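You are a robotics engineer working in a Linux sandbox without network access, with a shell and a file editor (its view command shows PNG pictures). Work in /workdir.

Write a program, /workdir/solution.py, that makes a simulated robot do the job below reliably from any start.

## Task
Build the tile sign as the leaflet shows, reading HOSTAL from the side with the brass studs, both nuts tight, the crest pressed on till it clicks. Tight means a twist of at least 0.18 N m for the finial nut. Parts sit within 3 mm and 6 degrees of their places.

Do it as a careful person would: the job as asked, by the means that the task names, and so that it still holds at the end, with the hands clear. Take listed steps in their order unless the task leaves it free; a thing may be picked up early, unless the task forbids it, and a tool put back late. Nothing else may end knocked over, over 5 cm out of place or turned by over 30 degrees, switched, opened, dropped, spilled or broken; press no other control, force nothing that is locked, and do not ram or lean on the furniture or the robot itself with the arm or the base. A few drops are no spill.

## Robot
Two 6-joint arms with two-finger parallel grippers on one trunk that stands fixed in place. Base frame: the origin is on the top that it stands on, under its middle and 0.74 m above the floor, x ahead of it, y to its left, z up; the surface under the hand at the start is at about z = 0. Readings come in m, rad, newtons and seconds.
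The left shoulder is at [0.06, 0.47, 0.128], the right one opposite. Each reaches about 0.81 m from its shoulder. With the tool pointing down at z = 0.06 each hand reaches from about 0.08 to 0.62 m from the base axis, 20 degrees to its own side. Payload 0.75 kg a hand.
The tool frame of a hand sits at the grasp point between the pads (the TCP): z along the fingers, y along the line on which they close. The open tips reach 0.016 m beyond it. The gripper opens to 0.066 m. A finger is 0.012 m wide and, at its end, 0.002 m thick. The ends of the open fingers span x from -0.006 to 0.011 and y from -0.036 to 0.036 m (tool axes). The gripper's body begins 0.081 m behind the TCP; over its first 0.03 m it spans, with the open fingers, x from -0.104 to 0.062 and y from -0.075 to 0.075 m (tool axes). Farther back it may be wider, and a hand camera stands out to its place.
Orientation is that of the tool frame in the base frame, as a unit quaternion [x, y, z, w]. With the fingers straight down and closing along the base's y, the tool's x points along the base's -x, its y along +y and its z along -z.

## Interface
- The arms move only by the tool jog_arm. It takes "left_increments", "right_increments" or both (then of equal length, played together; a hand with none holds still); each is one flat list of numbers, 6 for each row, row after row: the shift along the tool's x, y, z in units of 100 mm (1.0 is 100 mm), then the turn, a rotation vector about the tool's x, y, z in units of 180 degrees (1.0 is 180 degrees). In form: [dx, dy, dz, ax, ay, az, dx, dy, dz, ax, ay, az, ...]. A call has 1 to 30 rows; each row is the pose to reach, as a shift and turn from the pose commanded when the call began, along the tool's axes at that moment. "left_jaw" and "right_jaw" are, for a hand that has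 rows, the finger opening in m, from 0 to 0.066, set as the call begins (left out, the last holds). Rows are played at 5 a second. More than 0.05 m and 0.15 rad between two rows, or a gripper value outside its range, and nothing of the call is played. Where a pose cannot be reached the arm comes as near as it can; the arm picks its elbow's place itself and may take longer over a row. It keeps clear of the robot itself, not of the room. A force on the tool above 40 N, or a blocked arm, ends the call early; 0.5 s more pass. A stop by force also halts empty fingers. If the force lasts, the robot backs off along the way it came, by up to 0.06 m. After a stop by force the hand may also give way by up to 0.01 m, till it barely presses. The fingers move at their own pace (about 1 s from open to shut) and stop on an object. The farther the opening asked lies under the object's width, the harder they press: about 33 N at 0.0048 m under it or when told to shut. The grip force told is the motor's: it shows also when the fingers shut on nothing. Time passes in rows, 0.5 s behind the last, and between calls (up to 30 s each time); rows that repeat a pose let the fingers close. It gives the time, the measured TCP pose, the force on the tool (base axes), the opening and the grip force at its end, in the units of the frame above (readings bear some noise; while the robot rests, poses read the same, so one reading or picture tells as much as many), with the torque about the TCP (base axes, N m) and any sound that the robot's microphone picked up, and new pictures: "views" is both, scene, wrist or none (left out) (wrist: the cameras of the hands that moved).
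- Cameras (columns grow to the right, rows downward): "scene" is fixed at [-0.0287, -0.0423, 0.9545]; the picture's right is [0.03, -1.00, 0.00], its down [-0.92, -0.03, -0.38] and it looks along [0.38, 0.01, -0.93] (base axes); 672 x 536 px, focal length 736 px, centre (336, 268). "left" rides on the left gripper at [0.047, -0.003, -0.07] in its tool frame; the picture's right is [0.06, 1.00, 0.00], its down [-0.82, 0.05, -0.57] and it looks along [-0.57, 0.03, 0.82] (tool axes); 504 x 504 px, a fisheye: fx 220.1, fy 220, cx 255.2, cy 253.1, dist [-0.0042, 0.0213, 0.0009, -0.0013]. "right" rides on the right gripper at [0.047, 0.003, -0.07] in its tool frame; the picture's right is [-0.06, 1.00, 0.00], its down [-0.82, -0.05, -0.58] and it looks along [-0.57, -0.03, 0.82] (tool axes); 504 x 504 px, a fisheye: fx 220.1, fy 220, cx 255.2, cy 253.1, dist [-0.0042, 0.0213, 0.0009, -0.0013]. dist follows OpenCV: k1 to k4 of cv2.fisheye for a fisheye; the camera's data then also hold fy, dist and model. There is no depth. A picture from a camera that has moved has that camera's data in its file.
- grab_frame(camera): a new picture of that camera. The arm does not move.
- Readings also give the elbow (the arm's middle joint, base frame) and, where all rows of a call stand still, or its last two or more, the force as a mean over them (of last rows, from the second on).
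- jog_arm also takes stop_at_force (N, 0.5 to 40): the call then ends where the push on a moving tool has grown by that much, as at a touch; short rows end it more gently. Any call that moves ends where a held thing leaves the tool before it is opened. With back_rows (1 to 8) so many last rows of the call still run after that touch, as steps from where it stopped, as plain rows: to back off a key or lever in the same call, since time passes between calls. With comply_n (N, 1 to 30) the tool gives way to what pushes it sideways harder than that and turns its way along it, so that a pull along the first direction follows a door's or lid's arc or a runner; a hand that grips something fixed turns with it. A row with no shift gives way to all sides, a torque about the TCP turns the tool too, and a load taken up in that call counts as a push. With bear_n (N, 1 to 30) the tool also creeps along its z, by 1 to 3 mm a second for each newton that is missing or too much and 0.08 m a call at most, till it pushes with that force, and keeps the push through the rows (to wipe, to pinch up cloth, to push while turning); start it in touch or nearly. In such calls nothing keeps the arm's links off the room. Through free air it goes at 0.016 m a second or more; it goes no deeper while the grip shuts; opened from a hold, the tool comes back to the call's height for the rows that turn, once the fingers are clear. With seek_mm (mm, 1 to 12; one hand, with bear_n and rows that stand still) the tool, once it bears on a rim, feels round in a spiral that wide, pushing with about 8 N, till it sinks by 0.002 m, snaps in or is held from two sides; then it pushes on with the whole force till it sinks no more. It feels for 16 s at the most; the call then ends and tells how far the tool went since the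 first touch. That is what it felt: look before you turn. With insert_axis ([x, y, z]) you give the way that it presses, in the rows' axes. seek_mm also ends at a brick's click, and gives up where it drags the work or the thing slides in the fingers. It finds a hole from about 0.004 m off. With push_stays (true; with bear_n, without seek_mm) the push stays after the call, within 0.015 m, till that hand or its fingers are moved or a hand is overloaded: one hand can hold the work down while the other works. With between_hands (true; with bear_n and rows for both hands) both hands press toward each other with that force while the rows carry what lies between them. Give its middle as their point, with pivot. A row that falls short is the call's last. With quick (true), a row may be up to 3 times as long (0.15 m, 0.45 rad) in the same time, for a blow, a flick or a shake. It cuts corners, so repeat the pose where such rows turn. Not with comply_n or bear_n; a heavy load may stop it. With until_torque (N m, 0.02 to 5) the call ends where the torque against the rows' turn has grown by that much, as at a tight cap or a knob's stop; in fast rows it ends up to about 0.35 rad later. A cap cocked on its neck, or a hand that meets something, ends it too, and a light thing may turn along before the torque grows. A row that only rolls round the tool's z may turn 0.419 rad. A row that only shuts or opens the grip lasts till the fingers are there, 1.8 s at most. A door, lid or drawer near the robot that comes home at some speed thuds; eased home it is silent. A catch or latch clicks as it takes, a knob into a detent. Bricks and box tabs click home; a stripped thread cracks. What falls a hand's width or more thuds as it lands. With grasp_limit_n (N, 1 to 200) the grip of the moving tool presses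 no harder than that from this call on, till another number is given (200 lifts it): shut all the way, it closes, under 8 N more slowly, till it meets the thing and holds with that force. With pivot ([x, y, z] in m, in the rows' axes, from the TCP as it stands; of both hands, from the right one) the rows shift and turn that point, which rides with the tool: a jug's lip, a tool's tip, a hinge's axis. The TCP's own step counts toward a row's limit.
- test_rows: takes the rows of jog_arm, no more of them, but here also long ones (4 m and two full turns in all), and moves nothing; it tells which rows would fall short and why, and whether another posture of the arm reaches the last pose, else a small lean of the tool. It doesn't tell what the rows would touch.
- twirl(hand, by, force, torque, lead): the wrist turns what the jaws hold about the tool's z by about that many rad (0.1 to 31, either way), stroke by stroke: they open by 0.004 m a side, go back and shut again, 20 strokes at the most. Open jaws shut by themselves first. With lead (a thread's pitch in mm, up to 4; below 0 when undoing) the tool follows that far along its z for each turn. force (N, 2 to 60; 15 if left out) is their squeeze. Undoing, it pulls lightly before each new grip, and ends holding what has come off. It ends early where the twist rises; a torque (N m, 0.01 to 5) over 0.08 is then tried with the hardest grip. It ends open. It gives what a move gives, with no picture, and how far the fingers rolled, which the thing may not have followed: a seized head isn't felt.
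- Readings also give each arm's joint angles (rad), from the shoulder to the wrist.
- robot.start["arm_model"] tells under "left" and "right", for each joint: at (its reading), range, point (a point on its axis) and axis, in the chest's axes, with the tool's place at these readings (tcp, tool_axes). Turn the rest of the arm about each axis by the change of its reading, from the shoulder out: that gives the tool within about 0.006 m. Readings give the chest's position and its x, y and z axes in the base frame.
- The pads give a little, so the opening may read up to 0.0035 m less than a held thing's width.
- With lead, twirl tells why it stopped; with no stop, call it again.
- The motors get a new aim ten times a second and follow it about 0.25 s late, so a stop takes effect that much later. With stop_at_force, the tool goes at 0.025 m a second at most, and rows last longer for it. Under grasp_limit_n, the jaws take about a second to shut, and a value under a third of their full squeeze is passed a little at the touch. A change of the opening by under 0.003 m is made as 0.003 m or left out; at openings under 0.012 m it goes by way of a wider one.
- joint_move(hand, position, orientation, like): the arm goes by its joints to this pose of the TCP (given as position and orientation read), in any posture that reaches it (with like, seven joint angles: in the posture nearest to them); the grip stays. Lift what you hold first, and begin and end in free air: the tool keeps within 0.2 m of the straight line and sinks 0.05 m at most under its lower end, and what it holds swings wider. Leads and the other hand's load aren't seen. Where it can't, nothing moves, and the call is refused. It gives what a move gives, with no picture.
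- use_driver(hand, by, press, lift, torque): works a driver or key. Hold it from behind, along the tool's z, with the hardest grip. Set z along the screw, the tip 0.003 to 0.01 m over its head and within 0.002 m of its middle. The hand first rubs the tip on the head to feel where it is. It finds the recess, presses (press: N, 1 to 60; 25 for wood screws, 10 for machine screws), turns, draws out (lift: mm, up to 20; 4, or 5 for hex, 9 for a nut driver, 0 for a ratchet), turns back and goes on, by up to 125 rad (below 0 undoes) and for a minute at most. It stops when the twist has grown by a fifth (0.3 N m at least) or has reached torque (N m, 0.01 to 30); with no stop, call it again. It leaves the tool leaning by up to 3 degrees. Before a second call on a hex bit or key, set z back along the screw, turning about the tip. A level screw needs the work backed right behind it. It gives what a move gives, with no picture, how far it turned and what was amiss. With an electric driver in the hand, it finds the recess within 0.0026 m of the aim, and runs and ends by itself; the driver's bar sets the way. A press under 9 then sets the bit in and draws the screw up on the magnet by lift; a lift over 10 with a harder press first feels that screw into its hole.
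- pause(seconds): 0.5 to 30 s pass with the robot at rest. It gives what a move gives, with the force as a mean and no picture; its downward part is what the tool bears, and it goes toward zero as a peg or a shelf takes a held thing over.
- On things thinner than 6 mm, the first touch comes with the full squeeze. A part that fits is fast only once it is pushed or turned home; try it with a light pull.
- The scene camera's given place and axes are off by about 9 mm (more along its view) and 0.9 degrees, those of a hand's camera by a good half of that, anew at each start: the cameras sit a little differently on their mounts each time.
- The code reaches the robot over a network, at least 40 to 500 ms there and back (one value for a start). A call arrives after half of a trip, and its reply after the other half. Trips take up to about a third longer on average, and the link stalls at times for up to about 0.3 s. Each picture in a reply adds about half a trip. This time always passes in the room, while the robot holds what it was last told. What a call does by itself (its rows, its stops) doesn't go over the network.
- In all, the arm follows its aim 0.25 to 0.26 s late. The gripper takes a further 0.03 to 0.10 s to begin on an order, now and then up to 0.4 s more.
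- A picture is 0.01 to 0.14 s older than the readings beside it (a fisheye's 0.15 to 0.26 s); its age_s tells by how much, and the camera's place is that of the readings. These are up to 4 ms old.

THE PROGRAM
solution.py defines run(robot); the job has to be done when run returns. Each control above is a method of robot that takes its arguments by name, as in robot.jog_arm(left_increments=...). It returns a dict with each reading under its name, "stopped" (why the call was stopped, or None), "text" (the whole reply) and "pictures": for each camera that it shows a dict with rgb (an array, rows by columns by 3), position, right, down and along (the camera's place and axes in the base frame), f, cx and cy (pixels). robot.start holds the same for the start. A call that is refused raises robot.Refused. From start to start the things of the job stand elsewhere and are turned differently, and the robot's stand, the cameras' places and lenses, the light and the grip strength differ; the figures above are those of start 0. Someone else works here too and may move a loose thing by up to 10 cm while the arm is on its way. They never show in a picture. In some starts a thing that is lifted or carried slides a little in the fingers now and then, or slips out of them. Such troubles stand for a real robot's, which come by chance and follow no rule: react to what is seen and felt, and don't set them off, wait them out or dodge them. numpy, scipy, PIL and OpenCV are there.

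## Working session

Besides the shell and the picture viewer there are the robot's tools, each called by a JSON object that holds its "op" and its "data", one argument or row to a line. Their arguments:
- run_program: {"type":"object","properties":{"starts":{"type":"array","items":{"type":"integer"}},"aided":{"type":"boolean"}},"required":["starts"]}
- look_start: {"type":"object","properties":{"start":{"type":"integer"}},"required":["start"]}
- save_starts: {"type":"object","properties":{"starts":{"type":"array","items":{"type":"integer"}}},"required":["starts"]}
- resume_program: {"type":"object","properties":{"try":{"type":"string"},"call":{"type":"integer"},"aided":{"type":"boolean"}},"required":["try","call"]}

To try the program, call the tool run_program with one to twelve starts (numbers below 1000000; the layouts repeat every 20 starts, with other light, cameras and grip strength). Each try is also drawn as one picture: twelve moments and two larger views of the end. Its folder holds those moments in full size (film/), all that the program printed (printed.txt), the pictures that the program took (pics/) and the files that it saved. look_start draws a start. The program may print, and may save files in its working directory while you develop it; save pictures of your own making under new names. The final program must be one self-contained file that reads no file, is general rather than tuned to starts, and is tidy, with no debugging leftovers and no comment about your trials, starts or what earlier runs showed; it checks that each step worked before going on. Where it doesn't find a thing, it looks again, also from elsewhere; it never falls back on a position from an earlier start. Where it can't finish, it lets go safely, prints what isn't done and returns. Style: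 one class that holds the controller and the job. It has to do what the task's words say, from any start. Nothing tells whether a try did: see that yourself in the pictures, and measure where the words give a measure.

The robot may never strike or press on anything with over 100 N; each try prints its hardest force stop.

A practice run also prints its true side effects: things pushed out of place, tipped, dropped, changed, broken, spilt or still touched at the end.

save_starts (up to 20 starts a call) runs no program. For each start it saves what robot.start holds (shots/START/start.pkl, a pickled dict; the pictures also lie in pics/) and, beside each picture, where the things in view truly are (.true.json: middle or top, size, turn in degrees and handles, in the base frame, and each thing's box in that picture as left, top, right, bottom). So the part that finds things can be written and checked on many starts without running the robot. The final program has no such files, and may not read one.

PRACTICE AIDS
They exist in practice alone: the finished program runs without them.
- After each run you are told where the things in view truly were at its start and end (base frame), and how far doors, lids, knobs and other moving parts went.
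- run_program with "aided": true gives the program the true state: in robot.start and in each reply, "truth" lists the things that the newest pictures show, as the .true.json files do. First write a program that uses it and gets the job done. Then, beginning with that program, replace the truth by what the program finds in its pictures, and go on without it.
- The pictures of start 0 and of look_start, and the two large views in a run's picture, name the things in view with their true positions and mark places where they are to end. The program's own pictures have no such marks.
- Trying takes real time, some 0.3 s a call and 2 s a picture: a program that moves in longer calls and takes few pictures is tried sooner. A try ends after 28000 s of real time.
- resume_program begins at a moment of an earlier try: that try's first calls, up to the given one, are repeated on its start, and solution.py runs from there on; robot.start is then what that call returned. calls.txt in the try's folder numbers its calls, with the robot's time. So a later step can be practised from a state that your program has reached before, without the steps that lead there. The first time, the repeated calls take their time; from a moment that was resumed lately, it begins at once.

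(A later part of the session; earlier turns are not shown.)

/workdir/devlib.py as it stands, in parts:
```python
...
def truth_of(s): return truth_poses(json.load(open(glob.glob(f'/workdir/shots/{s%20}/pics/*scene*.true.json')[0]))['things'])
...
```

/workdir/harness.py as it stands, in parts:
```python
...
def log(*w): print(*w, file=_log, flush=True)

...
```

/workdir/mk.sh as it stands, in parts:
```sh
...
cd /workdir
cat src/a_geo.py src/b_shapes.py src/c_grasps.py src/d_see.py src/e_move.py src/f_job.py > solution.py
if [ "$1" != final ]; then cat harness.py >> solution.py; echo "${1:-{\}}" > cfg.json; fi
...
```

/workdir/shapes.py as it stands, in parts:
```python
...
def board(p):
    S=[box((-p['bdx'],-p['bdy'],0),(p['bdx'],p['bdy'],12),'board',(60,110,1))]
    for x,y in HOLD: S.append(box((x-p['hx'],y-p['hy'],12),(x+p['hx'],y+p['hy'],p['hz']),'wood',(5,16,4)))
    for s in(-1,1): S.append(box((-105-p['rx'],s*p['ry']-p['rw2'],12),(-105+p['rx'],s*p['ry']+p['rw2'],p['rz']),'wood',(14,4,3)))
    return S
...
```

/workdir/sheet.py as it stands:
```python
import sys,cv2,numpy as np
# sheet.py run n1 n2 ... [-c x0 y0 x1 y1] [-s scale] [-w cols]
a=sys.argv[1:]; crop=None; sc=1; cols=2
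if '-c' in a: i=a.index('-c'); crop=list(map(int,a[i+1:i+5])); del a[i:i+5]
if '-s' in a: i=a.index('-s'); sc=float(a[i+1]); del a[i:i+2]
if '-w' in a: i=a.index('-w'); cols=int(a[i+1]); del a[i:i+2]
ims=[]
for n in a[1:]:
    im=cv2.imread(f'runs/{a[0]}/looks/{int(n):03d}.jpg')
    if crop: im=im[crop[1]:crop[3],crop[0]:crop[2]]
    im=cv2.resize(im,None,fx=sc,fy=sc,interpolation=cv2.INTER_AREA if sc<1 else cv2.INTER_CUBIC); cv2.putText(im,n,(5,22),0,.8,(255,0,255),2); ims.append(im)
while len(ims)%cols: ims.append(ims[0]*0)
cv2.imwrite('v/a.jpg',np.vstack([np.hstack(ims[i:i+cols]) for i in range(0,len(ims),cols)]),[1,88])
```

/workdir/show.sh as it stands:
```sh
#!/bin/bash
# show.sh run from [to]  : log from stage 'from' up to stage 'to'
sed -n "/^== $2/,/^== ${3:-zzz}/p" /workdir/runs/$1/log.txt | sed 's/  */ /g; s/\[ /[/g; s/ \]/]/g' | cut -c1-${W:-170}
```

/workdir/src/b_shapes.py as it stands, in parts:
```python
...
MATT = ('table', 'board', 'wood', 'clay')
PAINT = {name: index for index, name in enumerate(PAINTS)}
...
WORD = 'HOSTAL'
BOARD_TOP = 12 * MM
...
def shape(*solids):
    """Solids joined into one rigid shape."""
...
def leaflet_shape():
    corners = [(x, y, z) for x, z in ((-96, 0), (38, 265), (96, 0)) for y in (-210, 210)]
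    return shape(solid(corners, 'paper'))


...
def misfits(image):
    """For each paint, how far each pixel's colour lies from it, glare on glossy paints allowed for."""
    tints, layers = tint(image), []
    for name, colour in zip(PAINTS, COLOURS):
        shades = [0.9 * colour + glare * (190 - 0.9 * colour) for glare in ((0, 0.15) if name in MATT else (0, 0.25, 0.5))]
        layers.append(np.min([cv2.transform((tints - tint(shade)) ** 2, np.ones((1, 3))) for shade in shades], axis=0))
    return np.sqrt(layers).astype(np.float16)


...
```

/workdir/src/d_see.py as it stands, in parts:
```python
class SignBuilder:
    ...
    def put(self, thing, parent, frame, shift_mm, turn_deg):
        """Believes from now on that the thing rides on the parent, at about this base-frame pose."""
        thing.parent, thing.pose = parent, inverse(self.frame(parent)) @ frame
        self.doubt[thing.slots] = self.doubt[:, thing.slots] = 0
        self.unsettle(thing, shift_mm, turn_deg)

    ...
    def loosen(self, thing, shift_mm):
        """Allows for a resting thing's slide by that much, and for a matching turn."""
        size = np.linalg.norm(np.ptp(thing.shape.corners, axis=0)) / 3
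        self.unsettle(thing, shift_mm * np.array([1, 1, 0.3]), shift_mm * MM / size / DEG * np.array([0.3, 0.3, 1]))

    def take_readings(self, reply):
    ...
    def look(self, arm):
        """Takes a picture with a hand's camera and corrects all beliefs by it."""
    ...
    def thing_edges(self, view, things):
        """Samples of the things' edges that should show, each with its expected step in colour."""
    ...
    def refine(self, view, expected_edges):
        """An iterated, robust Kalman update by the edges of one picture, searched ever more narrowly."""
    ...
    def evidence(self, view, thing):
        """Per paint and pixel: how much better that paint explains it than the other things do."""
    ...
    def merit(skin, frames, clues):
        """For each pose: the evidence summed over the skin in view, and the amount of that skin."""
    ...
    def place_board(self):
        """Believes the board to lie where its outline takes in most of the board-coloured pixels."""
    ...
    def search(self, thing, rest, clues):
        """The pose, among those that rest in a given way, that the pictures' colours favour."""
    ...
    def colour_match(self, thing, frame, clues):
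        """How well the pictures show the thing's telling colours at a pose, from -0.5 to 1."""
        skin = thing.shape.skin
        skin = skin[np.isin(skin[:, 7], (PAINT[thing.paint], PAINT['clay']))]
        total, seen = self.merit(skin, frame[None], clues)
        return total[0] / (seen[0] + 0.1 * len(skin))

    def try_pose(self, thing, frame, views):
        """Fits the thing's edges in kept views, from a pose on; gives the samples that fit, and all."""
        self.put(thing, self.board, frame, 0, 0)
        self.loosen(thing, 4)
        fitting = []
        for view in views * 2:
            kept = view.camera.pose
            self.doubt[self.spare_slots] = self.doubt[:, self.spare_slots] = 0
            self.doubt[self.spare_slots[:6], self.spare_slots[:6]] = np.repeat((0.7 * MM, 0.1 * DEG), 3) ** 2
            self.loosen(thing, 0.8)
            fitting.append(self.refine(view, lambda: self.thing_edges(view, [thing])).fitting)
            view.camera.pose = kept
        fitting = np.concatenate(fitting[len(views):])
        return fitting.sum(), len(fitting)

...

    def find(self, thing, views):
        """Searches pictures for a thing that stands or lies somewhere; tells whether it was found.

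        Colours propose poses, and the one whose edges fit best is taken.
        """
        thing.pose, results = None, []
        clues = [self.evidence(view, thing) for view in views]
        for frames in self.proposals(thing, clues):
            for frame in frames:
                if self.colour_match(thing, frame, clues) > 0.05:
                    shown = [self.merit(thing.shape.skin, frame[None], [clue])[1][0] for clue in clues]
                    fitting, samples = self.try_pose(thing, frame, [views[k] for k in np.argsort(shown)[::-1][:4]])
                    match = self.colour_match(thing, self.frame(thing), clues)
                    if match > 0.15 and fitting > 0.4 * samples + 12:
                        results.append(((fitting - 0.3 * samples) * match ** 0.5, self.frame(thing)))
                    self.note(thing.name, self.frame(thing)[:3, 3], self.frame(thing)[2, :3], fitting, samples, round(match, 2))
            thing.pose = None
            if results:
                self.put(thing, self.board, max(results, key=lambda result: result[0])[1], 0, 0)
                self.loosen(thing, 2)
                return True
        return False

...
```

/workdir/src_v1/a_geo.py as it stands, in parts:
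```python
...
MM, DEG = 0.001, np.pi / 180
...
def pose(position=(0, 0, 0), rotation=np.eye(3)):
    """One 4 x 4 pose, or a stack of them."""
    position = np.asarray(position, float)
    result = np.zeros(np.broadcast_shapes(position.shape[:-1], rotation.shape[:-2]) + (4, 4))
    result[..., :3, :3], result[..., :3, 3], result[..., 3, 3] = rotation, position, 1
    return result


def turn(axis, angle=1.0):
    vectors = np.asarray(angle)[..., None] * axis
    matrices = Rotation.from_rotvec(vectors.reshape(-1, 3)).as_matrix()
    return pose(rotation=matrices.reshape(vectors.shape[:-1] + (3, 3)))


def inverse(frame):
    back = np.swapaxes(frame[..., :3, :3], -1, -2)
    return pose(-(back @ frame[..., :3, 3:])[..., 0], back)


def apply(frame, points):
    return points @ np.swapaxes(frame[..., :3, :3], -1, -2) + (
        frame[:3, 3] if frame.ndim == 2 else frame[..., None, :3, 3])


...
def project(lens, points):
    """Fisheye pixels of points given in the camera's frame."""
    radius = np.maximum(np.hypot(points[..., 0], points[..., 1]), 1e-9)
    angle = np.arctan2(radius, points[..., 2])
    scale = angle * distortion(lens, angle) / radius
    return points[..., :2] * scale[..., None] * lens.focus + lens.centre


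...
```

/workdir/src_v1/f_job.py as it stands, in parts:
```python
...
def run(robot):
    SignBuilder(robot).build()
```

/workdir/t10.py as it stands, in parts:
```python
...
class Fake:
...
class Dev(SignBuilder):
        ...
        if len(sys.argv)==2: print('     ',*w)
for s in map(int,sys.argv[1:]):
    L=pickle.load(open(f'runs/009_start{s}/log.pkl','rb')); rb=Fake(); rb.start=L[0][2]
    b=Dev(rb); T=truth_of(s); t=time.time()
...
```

View /workdir/v/a.jpg

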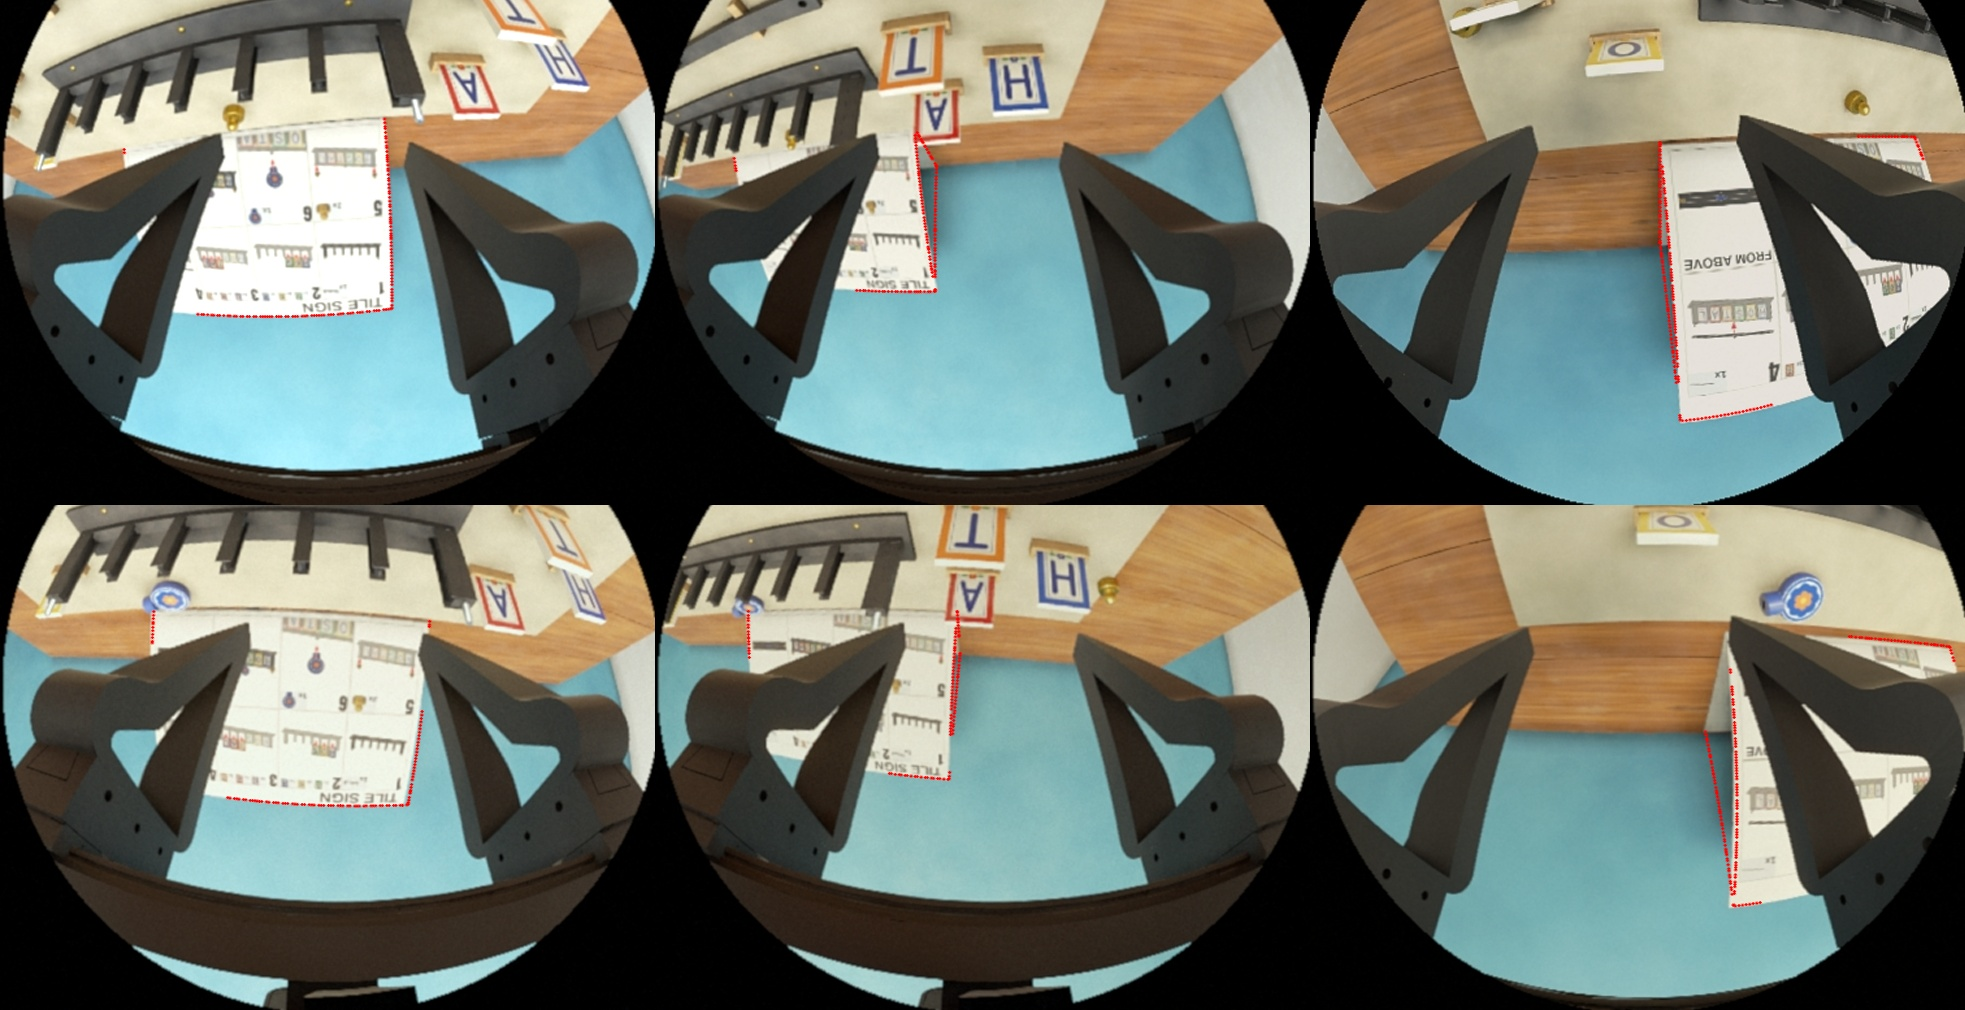

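```bash
cd /workdir; cat > ed.py <<'EOF'
def sub(path, old, new, count=1):
    path='/workdir/src/'+path if not path.startswith('/') else path
    s=open(path).read(); assert old in s, (path, old); open(path,'w').write(s.replace(old,new,count))
def between(path, start, end, new):
    path='/workdir/src/'+path
    s=open(path).read(); i=s.index(start); j=s.index(end,i+1) if end else len(s); open(path,'w').write(s[:i]+new+s[j:])
EOF
python - <<'EOF'
from ed import *
between('d_see.py', '    def try_pose(', '    def find(', '''    def fit_alone(self, thing, view):
        """Fits one thing's edges in a kept view."""
        kept = view.camera.pose
        self.doubt[self.spare_slots] = self.doubt[:, self.spare_slots] = 0
        self.doubt[self.spare_slots[:6], self.spare_slots[:6]] = np.repeat((0.7 * MM, 0.1 * DEG), 3) ** 2
        edges = self.refine(view, lambda: self.thing_edges(view, [thing]))
        view.camera.pose = kept
        return edges

    def try_pose(self, thing, frame, views):
        """Fits the thing's edges in kept views, from a pose on; gives the samples that fit, and all."""
        self.put(thing, self.board, frame, 0, 0)
        self.loosen(thing, 15 if thing is self.leaflet else 4)
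        fitting = []
        for view in views * 2:
            self.loosen(thing, 3 if thing is self.leaflet else 0.8)
            fitting.append(self.fit_alone(thing, view).fitting)
        fitting = np.concatenate(fitting[len(views):])
        return fitting.sum(), len(fitting)

    def proposals(self, thing, clues):
        """Groups of poses that the colours suggest: a tile's likeliest holder first, then anywhere.

        What a fruitless group covers in the pictures is left out of the next search.
        """
        if thing.name in WORD:
            holders = [self.board.pose @ pose((x * MM, y * MM, BOARD_TOP)) @ turn(Z, yaw)
                       for x, y in HOLDERS for yaw in (0, np.pi)]
            yield [max(holders, key=lambda frame: self.colour_match(thing, frame, clues))]
        for _ in range(3):
            frames = []
            for rest in thing.rests:
                frame = self.search(thing, rest, clues)
                centre = pose(apply(frame, thing.shape.skin[:, :3].mean(0)))
                twins = 8 if thing.paint == 'brass' and rest[2, 2] < 0 else 2
                frames += list(centre @ turn(Z, np.arange(twins) * 2 * np.pi / twins) @ inverse(centre) @ frame)
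            yield frames
            clues = [self.without_patch(clue, apply(frames[0], thing.shape.points)) for clue in clues]

    @staticmethod
    def without_patch(clue, points):
        """The evidence with the neighbourhood of some points blanked."""
        kept = np.ones(clue.usable.shape, np.uint8)
        for pixel in project(clue.lens, apply(inverse(clue.camera), points)).round().astype(int):
            cv2.circle(kept, pixel.tolist(), 10, 0, -1)
        return Record(**{**vars(clue), 'gains': clue.gains * kept})

''')
EOF
python t10.py 15 4 13 6 11 19 2>&1 | grep -v sup | grep leaf | cut -c1-400
```

```text
leaflet [-38  -6   6] [0 6 1]; stand [0 0 1] [0 0 0]; bar [-1  0  1] [  1   0 180]; H [-1  0  0] [0 0 0]; O [ 1  0 -1] [0 0 1]; S [0 0 0] [0 0 0]; T [ 1  0 -1] [ 0 -1  0]; A [ 0  0 -1] [0 0 0]; L [0 0 0] [0 0 0]; crest [0 0 0] [-4 -2  0]; first nut [0 0 1] [-1 -1 79]; second nut [0 0 1] [ -1  -1 116]; 16
leaflet [-3  3  2] [0 2 1]; stand [0 0 1] [0 0 0]; bar [0 0 0] [  -2    0 -180]; H [-2 -1 -1] [0 0 0]; O [2 1 0] [ 0  0 -1]; S [ 2 -1  0] [ 0  0 -1]; T [-2  0 -1] [0 0 0]; A [-2  1 -1] [0 0 0]; L [ 1 -1 -1] [0 0 1]; crest [ 3  1 -1] [0 0 0]; first nut [ 3 -1  0] [-2  0 29]; second nut [  7 -10   0] [ 4 -1 67]; 16
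leaflet [-1 -3  2] [0 2 0]; stand [0 0 1] [0 0 0]; bar NO; H [3 0 0] [ 0 -1  0]; O [-1 -1  0] [0 0 1]; S [-2  0 -1] [0 0 0]; T [1 0 0] [0 0 0]; A [ 2 -1  0] [0 0 0]; L [-1  0 -1] [ 0  0 -1]; crest [-2 -1  2] [0 2 1]; first nut [ 4 -1  0] [ -2  -4 133]; second nut [25 -4 -1] [  -3    0 -166]; 17
leaflet [-3 -2  3] [ 0  2 -1]; stand [1 1 1] [0 0 0]; bar [0 1 1] [0 1 0]; H [ 2  0 -1] [0 0 0]; O [-1  0 -1] [0 0 0]; S [-1  0 -1] [0 0 0]; T [ 1  1 -1] [0 0 1]; A [ 1  0 -1] [1 0 0]; L [-1  0 -1] [0 0 0]; crest [1 0 0] [ 0 -1 -1]; first nut [0 0 0] [-2 -2 54]; second nut [2 1 0] [ 0  0 22]; 16
leaflet [-2  0  3] [0 2 0]; stand [-1  0  1] [0 0 0]; bar [-1  0  1] [  -1    0 -180]; H [-1  0  0] [ 0 -1  0]; O [ 0  0 -1] [0 0 0]; S [ 0 -1 -1] [0 0 0]; T [ 0  1 -1] [ 0 -1  0]; A [ 0  0 -1] [ 0 -1  0]; L [ 0  1 -1] [0 0 0]; crest [ 0 -1 -1] [0 1 0]; first nut [-1  0  0] [  2  -1 -43]; second nut [0 0 1] [ -2   4 178]; 15
leaflet [-3  1  5] [0 2 0]; stand [0 0 1] [ 0  0 -1]; bar [-1  0  1] [  1   0 180]; H [ 1  1 -1] [0 0 0]; O [-1  0  0] [0 0 0]; S [0 0 0] [0 0 0]; T [ 1  0 -1] [0 0 0]; A [ 2 -1  0] [ 0 -1  0]; L [0 0 0] [0 0 1]; crest [0 0 0] [0 0 0]; first nut [ 0 -1  1] [-1  0 96]; second nut [0 0 0] [ -2  -1 170]; 17
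```

```bash
cd /workdir; sed -i 's/(38, 265)/(46, 265)/' src/b_shapes.py; python t10.py 13 2>&1 | grep -E "bar" | cut -c1-200; cat > t19.py <<'EOF'
exec(open('t10.py').read().split('for s in map')[0])
s=13
L=pickle.load(open(f'runs/009_start{s}/log.pkl','rb')); rb=Fake(); rb.start=L[0][2]
b=Dev(rb); T=truth_of(s)
def see(i):
    k,h,r=L[i]; rb.r=r; b.take_readings(r); return b.look(b.arms[h=='right'])
see(1);see(2); b.place_board(); b.views=[]
for i in range(1,11): see(i)
b.find(b.leaflet,b.views); b.find(b.stand,b.views)
cl=[b.evidence(v,b.bar) for v in b.views]
F=b.board.pose@inverse(T['board'])@T['bar']
print(b.colour_match(b.bar,F,cl),b.merit(b.bar.shape.skin,F[None],cl))
ims=[np.vstack([c.view.image[:330,:,::-1].clip(0,255),np.dstack([c.gains[PAINT['sheen']][:330]*127+128]*3)]).astype(np.uint8) for c in cl]
cv2.imwrite('v/a.jpg',np.hstack([ims[k] for k in (0,2,3,7)]))
print(cl[0].view.image[170:182,110].round(), cl[3].view.image[20:30,252].round())
EOF
python t19.py
```

```text
stand [0 0 1] [0 0 0]; bar NO;       H [0.365 0.369 0.012] [0.011 0.008 1.   ] 274 307 0.41
0.12250081164020157 (array([873.464]), array([4324.637]))
[[127. 116.  97.]
 [137. 129. 112.]
 [142. 134. 118.]
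 [147. 139. 122.]
 [147. 139. 122.]
 [147. 137. 121.]
 [147. 137. 121.]
 [148. 138. 121.]
 [147. 136. 119.]
 [148. 137. 121.]
 [148. 138. 121.]
 [153. 145. 125.]] [[143. 136. 123.]
 [140. 134. 120.]
 [140. 134. 121.]
 [140. 135. 123.]
 [142. 135. 123.]
 [143. 137. 124.]
 [140. 134. 121.]
 [142. 136. 123.]
 [142. 135. 122.]
 [140. 134. 122.]]
```

View /workdir/v/a.jpg

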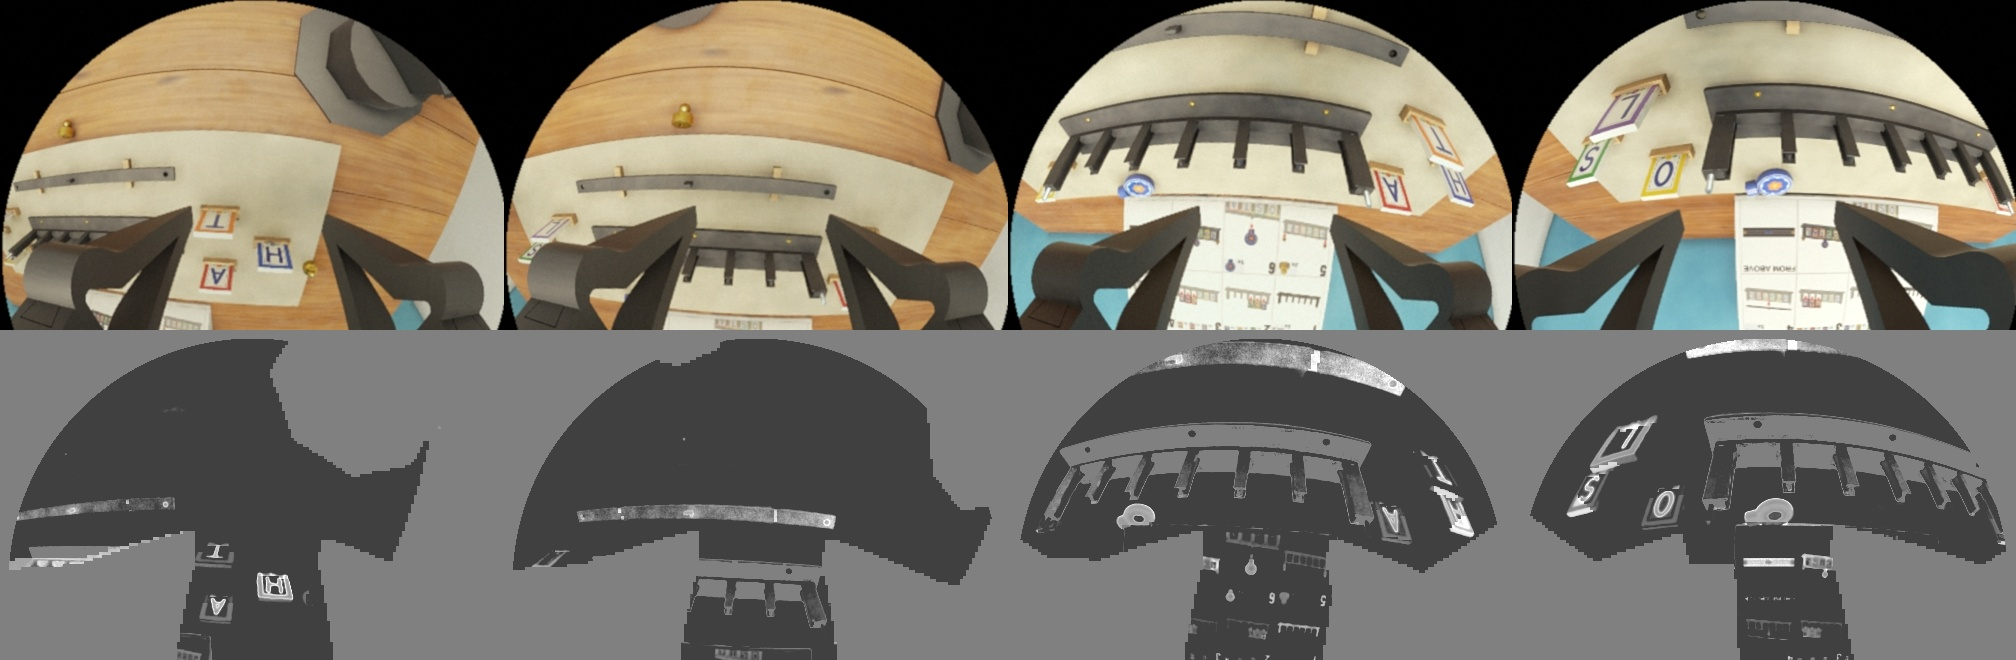

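```bash
cd /workdir; python - <<'EOF'
from ed import *
sub('b_shapes.py', '''        shades = [0.9 * colour + glare * (190 - 0.9 * colour) for glare in ((0, 0.15) if name in MATT else (0, 0.25, 0.5))]
''', '''        shades = [(1 - share) * 0.9 * colour + share * GLARE for share in ((0, 0.15) if name in MATT else (0, 0.25, 0.5))]
''')
sub('b_shapes.py', "MATT = ", "GLARE = np.array([195, 189, 174])\nMATT = ")
EOF
(python t10.py 15 4 13 > v/o1 2>&1 &  python t10.py 6 11 19 > v/o2 2>&1; wait); cat v/o1 v/o2 | grep -v sup | grep leaf | sed 's/  */ /g' | cut -c1-400
```

```text
leaflet [0 0 4] [0 2 0]; stand [0 0 1] [0 0 0]; bar [-1 0 1] [ 1 0 180]; H [-1 0 0] [0 0 0]; O [ 1 0 -1] [0 0 1]; S [0 0 0] [0 0 0]; T [ 1 0 -1] [ 0 -1 0]; A [ 0 0 -1] [0 0 0]; L [0 0 0] [0 0 0]; crest [0 0 0] [-4 -1 0]; first nut [1 0 1] [-2 -2 69]; second nut [0 0 1] [ -1 -1 116]; 59
leaflet [-1 2 2] [0 2 1]; stand [0 0 1] [0 0 0]; bar [0 0 0] [ -2 0 -180]; H [-2 -1 -1] [0 0 0]; O [2 1 0] [ 0 0 -1]; S [ 2 -1 0] [ 0 0 -1]; T [-2 0 -1] [0 0 0]; A [-2 1 -1] [0 0 0]; L [ 1 -1 -1] [0 0 1]; crest [ 3 0 -1] [0 0 1]; first nut [ 3 -1 0] [-2 0 29]; second nut [ 8 -9 0] [ 2 -3 68]; 66
leaflet [-1 -3 3] [0 2 0]; stand [0 0 1] [0 0 0]; bar [0 0 0] [0 1 0]; H [3 0 0] [ 0 -1 0]; O [-1 -1 0] [0 0 1]; S [-2 -1 -1] [0 0 0]; T [1 0 0] [0 0 0]; A [ 2 -1 0] [0 0 0]; L [-1 0 -1] [0 0 0]; crest [-1 -2 1] [0 2 0]; first nut [ 4 -1 0] [ -2 -5 134]; second nut [25 -4 0] [ -2 4 -165]; 56
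leaflet [-2 -1 3] [ 0 1 -1]; stand [1 1 1] [0 0 0]; bar [0 1 1] [ 1 0 180]; H [ 2 0 -1] [0 0 0]; O [-1 0 -1] [0 0 0]; S [-1 0 -1] [0 0 0]; T [ 1 1 -1] [0 0 1]; A [ 2 0 -1] [0 0 0]; L [-1 0 -1] [0 0 0]; crest [1 0 0] [ 0 -1 -1]; first nut [0 0 0] [-3 -2 39]; second nut [2 1 0] [ 0 0 19]; 64
leaflet [-2 0 4] [0 2 0]; stand [-1 0 1] [0 0 0]; bar [-1 0 1] [ -1 0 -180]; H [-1 0 0] [ 0 -1 0]; O [ 0 0 -1] [0 0 0]; S [ 0 -1 -1] [0 0 0]; T [ 0 1 -1] [ 0 -1 0]; A [ 0 0 -1] [ 0 -1 0]; L [ 0 1 -1] [0 0 0]; crest [-1 1 2] [2 1 2]; first nut [-1 0 0] [ -1 -3 169]; second nut [0 0 1] [ -2 3 167]; 65
leaflet [-2 0 3] [ 0 2 -1]; stand [0 0 1] [ 0 0 -1]; bar [-1 0 1] [ 1 0 180]; H [ 1 1 -1] [0 0 0]; O [-1 0 0] [0 0 0]; S [0 0 0] [0 0 0]; T [ 1 0 -1] [0 0 0]; A [ 2 -1 0] [ 0 -1 0]; L [0 0 0] [0 0 1]; crest [0 0 0] [0 0 0]; first nut [0 0 0] [-1 -1 67]; second nut [0 0 0] [ -1 -1 171]; 55
```

{"op": "run_program", "data": {
  "starts": [0,6]
}}

```text
start 0: the program ran to its end; ended at 1066 s after 595 calls; force stops 0; side effects: none; picture: runs/022_start0/film.png
truly, at the start (base frame, m): sign stand middle [0.356, -0.013, 0.067], turned -90.0 degrees; blue letter tile middle [0.355, 0.327, 0.05], turned -90.0 degrees; yellow letter tile middle [0.407, -0.268, 0.05], turned -90.0 degrees; green letter tile middle [0.357, -0.353, 0.05], turned -90.0 degrees; orange letter tile middle [0.305, 0.242, 0.05], turned -90.0 degrees; red letter tile middle [0.405, 0.242, 0.05], turned -90.0 degrees; purple letter tile middle [0.307, -0.268, 0.05], turned -90.0 degrees; top bar middle [0.246, -0.014, 0.032], turned -90.0 degrees; finial nut middle [0.479, -0.019, 0.027], turned 121.0 degrees; finial nut middle [0.253, -0.342, 0.027], turned 8.0 degrees; flower crest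 middle [0.452, 0.073, 0.022], turned -149.0 degrees; beige work board middle [0.351, -0.013, 0.013], turned -90.0 degrees; tile sign leaflet middle [0.642, -0.049, 0.133], turned -88.0 degrees
truly, at the end (base frame, m): sign stand middle [0.355, -0.013, 0.067], turned -90.0 degrees; blue letter tile middle [0.355, 0.127, 0.066], turned -90.0 degrees; yellow letter tile middle [0.355, 0.071, 0.066], turned -89.0 degrees; green letter tile middle [0.355, 0.015, 0.066], turned -91.0 degrees; orange letter tile middle [0.355, -0.041, 0.066], turned -90.0 degrees; red letter tile middle [0.355, -0.098, 0.066], turned -90.0 degrees; purple letter tile middle [0.355, -0.154, 0.066], turned -89.0 degrees; top bar middle [0.354, -0.014, 0.114], turned -90.0 degrees; finial nut middle [0.355, 0.164, 0.125], turned 100.0 degrees; finial nut middle [0.355, -0.19, 0.125], turned -18.0 degrees; flower crest middle [0.354, -0.014, 0.145], turned 93.0 degrees; beige work board middle [0.351, -0.013, 0.013], turned -90.0 degrees
The sign is built.
calls 595 looks 159 real 626

start 6: the program ran to its end; ended at 1215 s after 741 calls; force stops 0; side effects: none; picture: runs/022_start6/film.png
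truly, at the start (base frame, m): sign stand middle [0.335, 0.052, 0.067], turned 97.0 degrees; blue letter tile middle [0.336, 0.385, 0.05], turned -88.0 degrees; yellow letter tile middle [0.41, -0.208, 0.05], turned -88.0 degrees; green letter tile middle [0.363, -0.295, 0.05], turned -88.0 degrees; orange letter tile middle [0.29, 0.298, 0.05], turned -88.0 degrees; red letter tile middle [0.39, 0.302, 0.05], turned -88.0 degrees; purple letter tile middle [0.31, -0.212, 0.05], turned -88.0 degrees; top bar middle [0.24, 0.041, 0.032], turned -88.0 degrees; finial nut middle [0.19, 0.263, 0.027], turned 170.0 degrees; finial nut middle [0.375, -0.182, 0.027], turned 86.0 degrees; flower crest middle [0.468, 0.127, 0.022], turned 74.0 degrees; beige work board middle [0.345, 0.045, 0.013], turned -88.0 degrees; tile sign leaflet middle [0.647, 0.013, 0.133], turned -90.0 degrees
truly, at the end (base frame, m): sign stand middle [0.335, 0.052, 0.067], turned 97.0 degrees; blue letter tile middle [0.353, -0.087, 0.066], turned 97.0 degrees; yellow letter tile middle [0.346, -0.032, 0.066], turned 97.0 degrees; green letter tile middle [0.339, 0.025, 0.066], turned 97.0 degrees; orange letter tile middle [0.332, 0.079, 0.066], turned 98.0 degrees; red letter tile middle [0.325, 0.135, 0.066], turned 97.0 degrees; purple letter tile middle [0.318, 0.191, 0.066], turned 98.0 degrees; top bar middle [0.335, 0.052, 0.114], turned -83.0 degrees; finial nut middle [0.313, 0.228, 0.125], turned 146.0 degrees; finial nut middle [0.358, -0.123, 0.125], turned 126.0 degrees; flower crest middle [0.335, 0.052, 0.145], turned 95.0 degrees; beige work board middle [0.345, 0.045, 0.013], turned -88.0 degrees
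L: the L is not where it was seen
first nut: the first nut is not where it was seen
crest: the crest would not go in
The sign is built.
calls 741 looks 200 real 719
```

View /workdir/runs/022_start6/film.png

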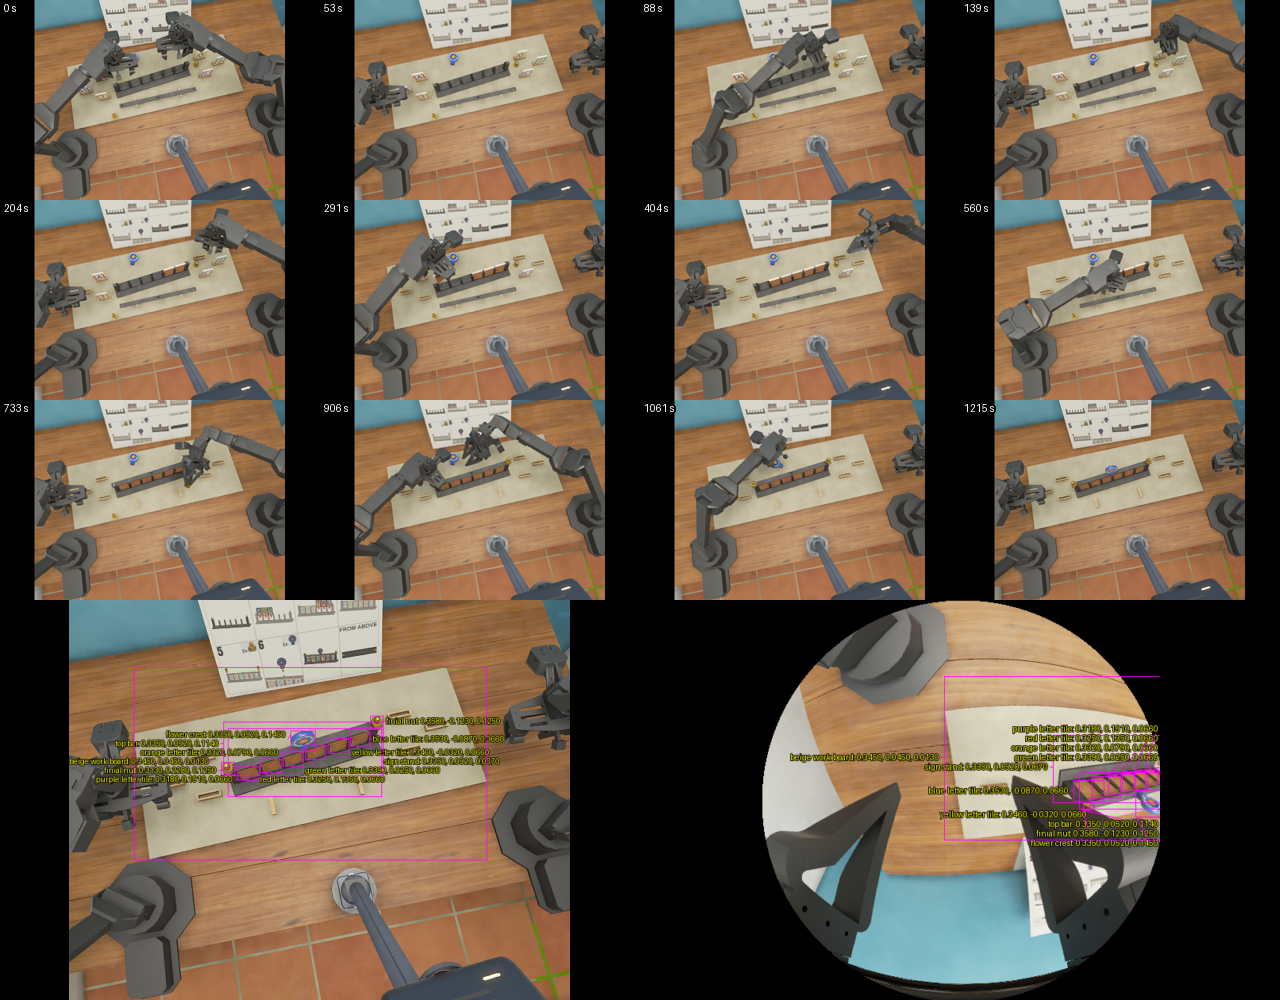

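```bash
cd /workdir; cat > brief.sh <<'EOF'
#!/bin/bash
# brief.sh run... : stages, plans and events
for r in "$@"; do echo "### $r"; grep -E '^==|plan|\*\*|!!|REFUSED|Error' /workdir/runs/$r/log.txt | grep -v 'torque grew' | sed -E 's/ at call ([0-9]+) clock.*/@\1/; s/^ *plan [a-zA-Z]+( nut)? /(/; s/:start//; s/  */ /g' | cut -c1-140 | awk '/^==/{printf "\n"} {printf "%s ", $0} END{print ""}' | sed '/^$/d'; done
EOF
chmod +x brief.sh; ./brief.sh 022_start0 022_start6; ./show.sh 022_start6 'second nut' 'crest' | tail -32
```

```text
### 022_start0
== survey@0 
== H@30 (l:0 l:goal:0 (l:1 l:goal:0 
== O@72 (r:30 r:goal:30 (r:31 r:goal:31 
== S@108 (r:14 r:goal:15 (r:15 r:goal:15 
== T@142 (l:15 l:goal:15 (l:15 l:goal:15 
== A@177 (l:30 l:goal:30 (l:29 l:goal:30 
== L@210 (r:0 r:goal:0 (r:0 r:goal:0 
== bar@253 (r:1 r:goal:0 (r:2 r:goal:1 
== studs@287 
== first nut@287 (r:31 r:board:30 l:board:0 l:goal:0 (r:31 r:board:30 l:board:0 l:goal:0 (l:1 l:goal:0 (l:1 l:goal:0 
== second nut@406 (r:1 r:goal:0 (r:1 r:goal:0 
== crest@491 (l:7 l:board:7 l:board:52 l:goal:45 (l:6 l:board:7 r:board:37 r:goal:60 (r:36 r:goal:60 (r:36 r:goal:60  #589 ** jog_arm {'heard': 'snap'} !! The sign is built. !! calls 595 looks 159 real 626 
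### 022_start6
== survey@0 
== H@30 (l:30 l:goal:30 (l:31 l:goal:30 
== O@83 (r:0 r:goal:0 (r:1 r:goal:0 
== S@118 (r:15 r:goal:15 (r:15 r:goal:15 
== T@157 (l:0 l:goal:0 (l:1 l:goal:0 
== A@192 (l:1 l:goal:0 (l:1 l:goal:0 
== L@228 (r:75 r:air:50 l:air:57 l:goal:30 !! L: the L is not where it was seen (r:75 r:air:52 l:air:56 l:goal:30 (r:72 r:air:51 l:air:55 l:goal:30 (l:55 l:goal:30 
== bar@320 (l:1 l:goal:0 (l:2 l:goal:0 
== studs@351 
== first nut@351 (r:29 r:board:30 r:board:0 r:goal:0 !! first nut: the first nut is not where it was seen (r:29 r:board:30 r:board:0 r:goal:0 (r:32 r:air:77 l:air:51 l:air:49 r:air:86 r:goal:0 (l:53 l:air:34 r:air:106 r:goal:0 (r:112 r:goal:0 
== second nut@498 (l:1 l:goal:0 (l:1 l:goal:0 
== crest@597 (l:9 l:board:8 r:board:52 r:goal:45 (l:8 l:board:8 l:board:37 l:goal:60 (l:38 l:goal:60 (l:38 l:goal:60 !! crest: the crest would not go in (l:62 l:goal:61  #735 ** jog_arm {'heard': 'snap'} !! The sign is built. !! calls 741 looks 200 real 719 
 #568 jaws l 0.0 -> 25.5 16.1N
 #569 roll l 2.75 -> 2.739 T0.05
 #570 jaws l 38.0 -> 38.6 0.1N
 #571 roll l -2.75 -> -2.741 T0.01
 #572 look154 l stand:70/88 secon:68/99 second nut@[0. -176.9 99.6][-0.1 0.3 0.1]
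 #573 reach l by[-0.2 -0.8 -0.3] err[-0.7 -0.2 3.3][-0.1 -0.1 -0.3] F[1.2 -1.6 -0.5]
 #574 jaws l 0.0 -> 25.5 15.6N
 #575 roll l 2.75 -> 2.731 T0.05
 #576 jaws l 38.0 -> 38.3 0.2N
 #577 roll l -2.75 -> -2.739 T-0.07
 #578 look155 l stand:100/107 secon:71/96 second nut@[0.1 -177. 98.6][-0.2 0.3 0.1]
 #579 reach l by[2. 0.3 -4.] err[-1.3 -0.2 1.][0. 0.2 -0.6] F[0.5 0.9 0.7]
 #580 jaws l 0.0 -> 25.2 15.8N
 #581 ** jog_arm {'stopped': 'stopped in row 9 (left hand): the torque grew by the amount asked; the commanded pose is now the measured one'}
 #581 roll l 2.75 -> -0.018 T-0.16
 #582 jaws l 38.0 -> 38.6 0.0N
 #583 roll l -2.75 -> -2.762 T-0.06
 #584 look156 l stand:71/92 secon:76/98 second nut@[0. -177. 98.3][-0.2 0.3 0.1]
 #585 reach l by[-0.8 1.3 -0.6] err[0. -0.5 -0.1][-0.1 0.1 0.8] F[2. -2. 0.4]
 #586 jaws l 0.0 -> 25.2 32.5N
 #587 roll l -2.72 -> -2.759 T0.21
 #588 roll l -2.68 -> -2.718 T0.22
 #589 roll l -2.64 -> -2.680 T0.28
 #590 roll l -2.60 -> -2.640 T0.26
 #591 roll l -2.56 -> -2.603 T0.31
 #592 roll l -2.52 -> -2.557 T0.37
 #593 roll l -2.48 -> -2.525 T0.39
 #594 roll l -2.53 -> -2.525 T-0.27
 #595 jaws l 43.2 -> 43.2 0.1N
 #596 reach l by[-0.5 0. 55.] err[-0.2 -0.1 -1.4][-0. 0. 0.9] F[-0.3 -0.8 -1.8]
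 #597 look157 l stand:100/122 secon:68/81 second nut@[-0. -177. 98.1][-0.2 0.3 0.1]
== crest at call 597 clock 1027.7 real 604
```

```bash
cd /workdir; grep -B4 -A22 '!! L:' runs/022_start6/log.txt | sed 's/  */ /g' | grep -E 'look|find|!!' | cut -c1-150; grep -B8 -A45 '!! first nut' runs/022_start6/log.txt | sed 's/  */ /g' | grep -E 'look|find|!!|jaws' | cut -c1-150;  ./show.sh 022_start6 'crest' | grep -E 'look|creep|!!' | sed -n '6,24p'
```

```text
 #233 look66 r stand:94/191 L:19/72
!! L: the L is not where it was seen
 #240 look67 l stand:97/160 secon:58/45
 #243 look68 r stand:99/281
 #245 look69 l stand:96/317
 #247 look70 l stand:89/777
 #249 look71 l stand:79/214
 #251 look72 l stand:92/526
 #254 look73 r stand:93/449
 #256 look74 r stand:94/519
 #258 look75 r stand:84/210
 #351 look101 l stand:93/232 bar:87/60 bar@[-0. 0.6 92.4][ -0.2 0.7 179.9]
 #353 jaws r 44.0 -> 43.8 0.0N
 #355 look102 r stand:70/265 first:35/83
!! first nut: the first nut is not where it was seen
 #358 jaws r 61.8 -> 61.8 0.2N
 #360 jaws l 66.0 -> 65.5 0.1N
 #361 jaws r 66.0 -> 65.8 0.0N
 #362 look103 l stand:93/177 secon:56/45
 #364 look104 r stand:98/283
 #366 look105 l stand:89/298
 #368 look106 l stand:88/682 O:57/21
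 #370 look107 l stand:77/204
 #372 look108 l stand:94/491 A:50/22
 #375 look109 r stand:96/388
 #377 look110 r stand:96/489 T:56/18
 #379 look111 r stand:82/178 crest:59/44
 #381 look112 r stand:97/333
 find first nut [ 0.4 -0.2 0. ] [ 0. -0. 1.] 139 175 0.91
 find first nut [ 0.4 -0.2 0. ] [-0. 0. 1.] 125 166 0.9
 find first nut [ 0.4 -0.2 0. ] [-0.8 0. -0.5] 92 137 0.82
 find first nut [ 0.4 -0.2 0. ] [-0.9 -0.1 -0.4] 107 170 0.81
 find first nut [ 0.4 -0.2 0. ] [-0.9 -0.1 -0.4] 95 141 0.84
 find first nut [ 0.4 -0.2 0. ] [-0.8 -0. -0.6] 89 144 0.69
 find first nut [ 0.4 -0.2 0. ] [-1. 0.1 -0.3] 48 191 0.73
 find first nut [ 0.4 -0.2 0. ] [-0.9 -0. -0.4] 60 185 0.68
 find first nut [ 0.4 -0.2 0. ] [-0.9 -0. -0.5] 52 156 0.79
 find first nut [ 0.4 -0.2 0. ] [-0.9 0. -0.5] 48 152 0.73
 #383 jaws r 44.0 -> 43.8 0.0N
 #385 look113 r stand:66/279 first:37/70
 #387 look114 r stand:66/208 first:56/79
 #390 jaws r 0.0 -> 24.6 32.9N
 #621 look163 l stand:59/457 crest:53/304
 #629 look164 l stand:73/84 crest:95/288 crest@[4.5 -0.1 172.9][1.2 -0.8 179.7]
 #632 look165 r stand:99/169 crest:68/59 crest@[-4.9 -2.5 169.8][1.1 -0.2 -179.5]
 #635 creep l to[0.9 0.3 0.1 0.8 0.2 0.] [-0.2 0.1 0.4] F[-0.5 0.5 0.4]
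 #636 look166 l stand:72/116 A:41/17 crest:93/292 crest@[0.9 0.6 158.4][0.2 0.4 -179.7]
 #637 look167 r stand:99/172 crest:61/49 secon:48/27 crest@[0.5 0.7 158.5][0.5 0.3 -179.2]
 #638 creep l to[-0.6 -1. -0.2 -0.8 -1. -0.3] [-0.2 0.4 0.7] F[-0.4 -1.2 0.7]
 #639 creep l to[-0.6 0.8 -1.7 -0.8 0.8 -1.6] [0. 0.4 0.5] F[-0.3 -1.1 0.9]
 #640 creep l to[0.5 0.6 2.9 0.3 0.6 2.9] [0. 0.3 0.5] F[-1.2 1.2 1.8]
 #641 creep l to[1.7 -0.2 6.9 1.5 -0.2 6.8] [-0.2 -0.1 0.5] F[-1.5 1.9 3.9]
 #642 look168 l stand:71/119 A:41/17 crest:93/292 crest@[-0.8 0.3 152.7][-1.2 0.5 -179.4]
 #643 look169 r stand:100/164 crest:52/46 crest@[-1.2 0.3 152.7][0.7 0.5 -179.1]
 #646 creep l to[0.8 -0.5 -1.3 0.8 -0.5 -1.3] [-0.1 -0.1 -0.] F[0.5 -1. 0.1]
 #647 look170 l stand:75/106 crest:90/293 crest@[-0.3 0.4 157.3][0.1 -0.2 180.]
 #648 look171 r stand:99/169 crest:62/45 secon:53/19 crest@[-0.5 0.5 157.3][0. 0.2 -179.9]
 #649 creep l to[-0.3 -0.4 -0.2 -0.3 -0.4 -0.2] [-0.1 0.1 0.] F[-0.1 -1.2 1.1]
 #650 creep l to[-0.4 0.4 -0. -0.4 0.4 -0.] [0. 0.1 0.1] F[0.7 -0.9 -0.3]
 #651 creep l to[-0.3 -0.2 3.5 -0.3 -0.2 3.3] [-0.3 -0.2 0.] F[0.2 -0.3 2.8]
 #652 creep l to[0.2 -0.9 7.6 0.2 -0.9 7.4] [-0.5 -0.9 0.] F[-1.8 2.2 7.4]
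```

```bash
cd /workdir; python sheet.py 022_start6 66 102 168 169 170 171 -c 250 150 760 600 -s 1.2 -w 3; ./show.sh 022_start6 'crest' | grep -E 'look' | sed -n '12,60p' | grep ' r ' | cut -c1-120 | sed 's/.*crest:/crest:/'; ./show.sh 022_start0 'crest' | grep -E 'look' | tail -8 | cut -c1-120
```

```text
crest:52/46 crest@[-1.2 0.3 152.7][0.7 0.5 -179.1]
crest:62/45 secon:53/19 crest@[-0.5 0.5 157.3][0. 0.2 -179.9]
crest:50/46 crest@[0.6 0.5 152.8][1.1 -1.2 180.]
crest:58/45 crest@[-0.3 -0.7 157.7][0.5 -0.1 -180.]
crest:52/48 crest@[-1.3 1.3 152.9][0.9 -1. 179.8]
crest:59/44 secon:59/22 crest@[0. -0.3 157.3][0.3 -0.2 -179.9]
crest:46/39 crest@[0.7 0.5 152.8][2.1 -0.3 179.5]
crest:54/46 crest@[-0.2 2.1 157.8][-0.2 0.4 179.9]
crest:64/42 crest@[-0.1 1.2 152.8][1.1 -0.4 179.9]
crest:64/44 secon:57/21 crest@[0.1 -0.2 156.8][0. 0.1 -179.9]
crest:55/40 crest@[-1.4 0. 152.9][-1. 0.7 -179.7]
crest:51/51 crest@[-1. 0.7 172.4][-2.5 -0.9 179.9]
crest:53/51 crest@[0.6 0.7 158.3][-0.2 0. 179.5]
crest:55/42 crest@[0.9 0.9 151.9][0.6 -0.8 179.7]
crest:40/52 crest@[0.7 0.8 158.2][-0.1 0.2 179.8]
crest:41/44 crest@[1.3 0.1 145.7][-0.7 -0.7 179.8]
 #572 look153 l stand:88/195 crest:80/55 first:49/41 crest@[0.2 0.4 151.8][0.5 0.6 0.1]
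 #573 look154 r stand:77/194 crest:83/287 crest@[-0.1 0.4 151.8][0.4 0.5 -0.1]
 #577 look155 l stand:85/209 crest:81/58 first:49/39 crest@[-1.8 -0.5 158.9][0.1 0.2 0.5]
 #578 look156 r stand:75/176 crest:82/285 secon:59/17 crest@[-2. -0.5 158.6][0. 0.1 0.4]
 #583 look157 l stand:88/193 crest:68/41 first:49/39 crest@[-1.1 -0.7 148.4][0.8 -0. 0.4]
 #584 look158 r stand:80/210 crest:81/283 crest@[-1.3 -0.7 148.1][0.7 -0. 0.2]
 #593 look159 l stand:90/230 crest:62/105 first:59/39 secon:57/42 crest@[-1.6 -0. 140.2][0.6 -0.4 2.]
!! calls 595 looks 159 real 626
```

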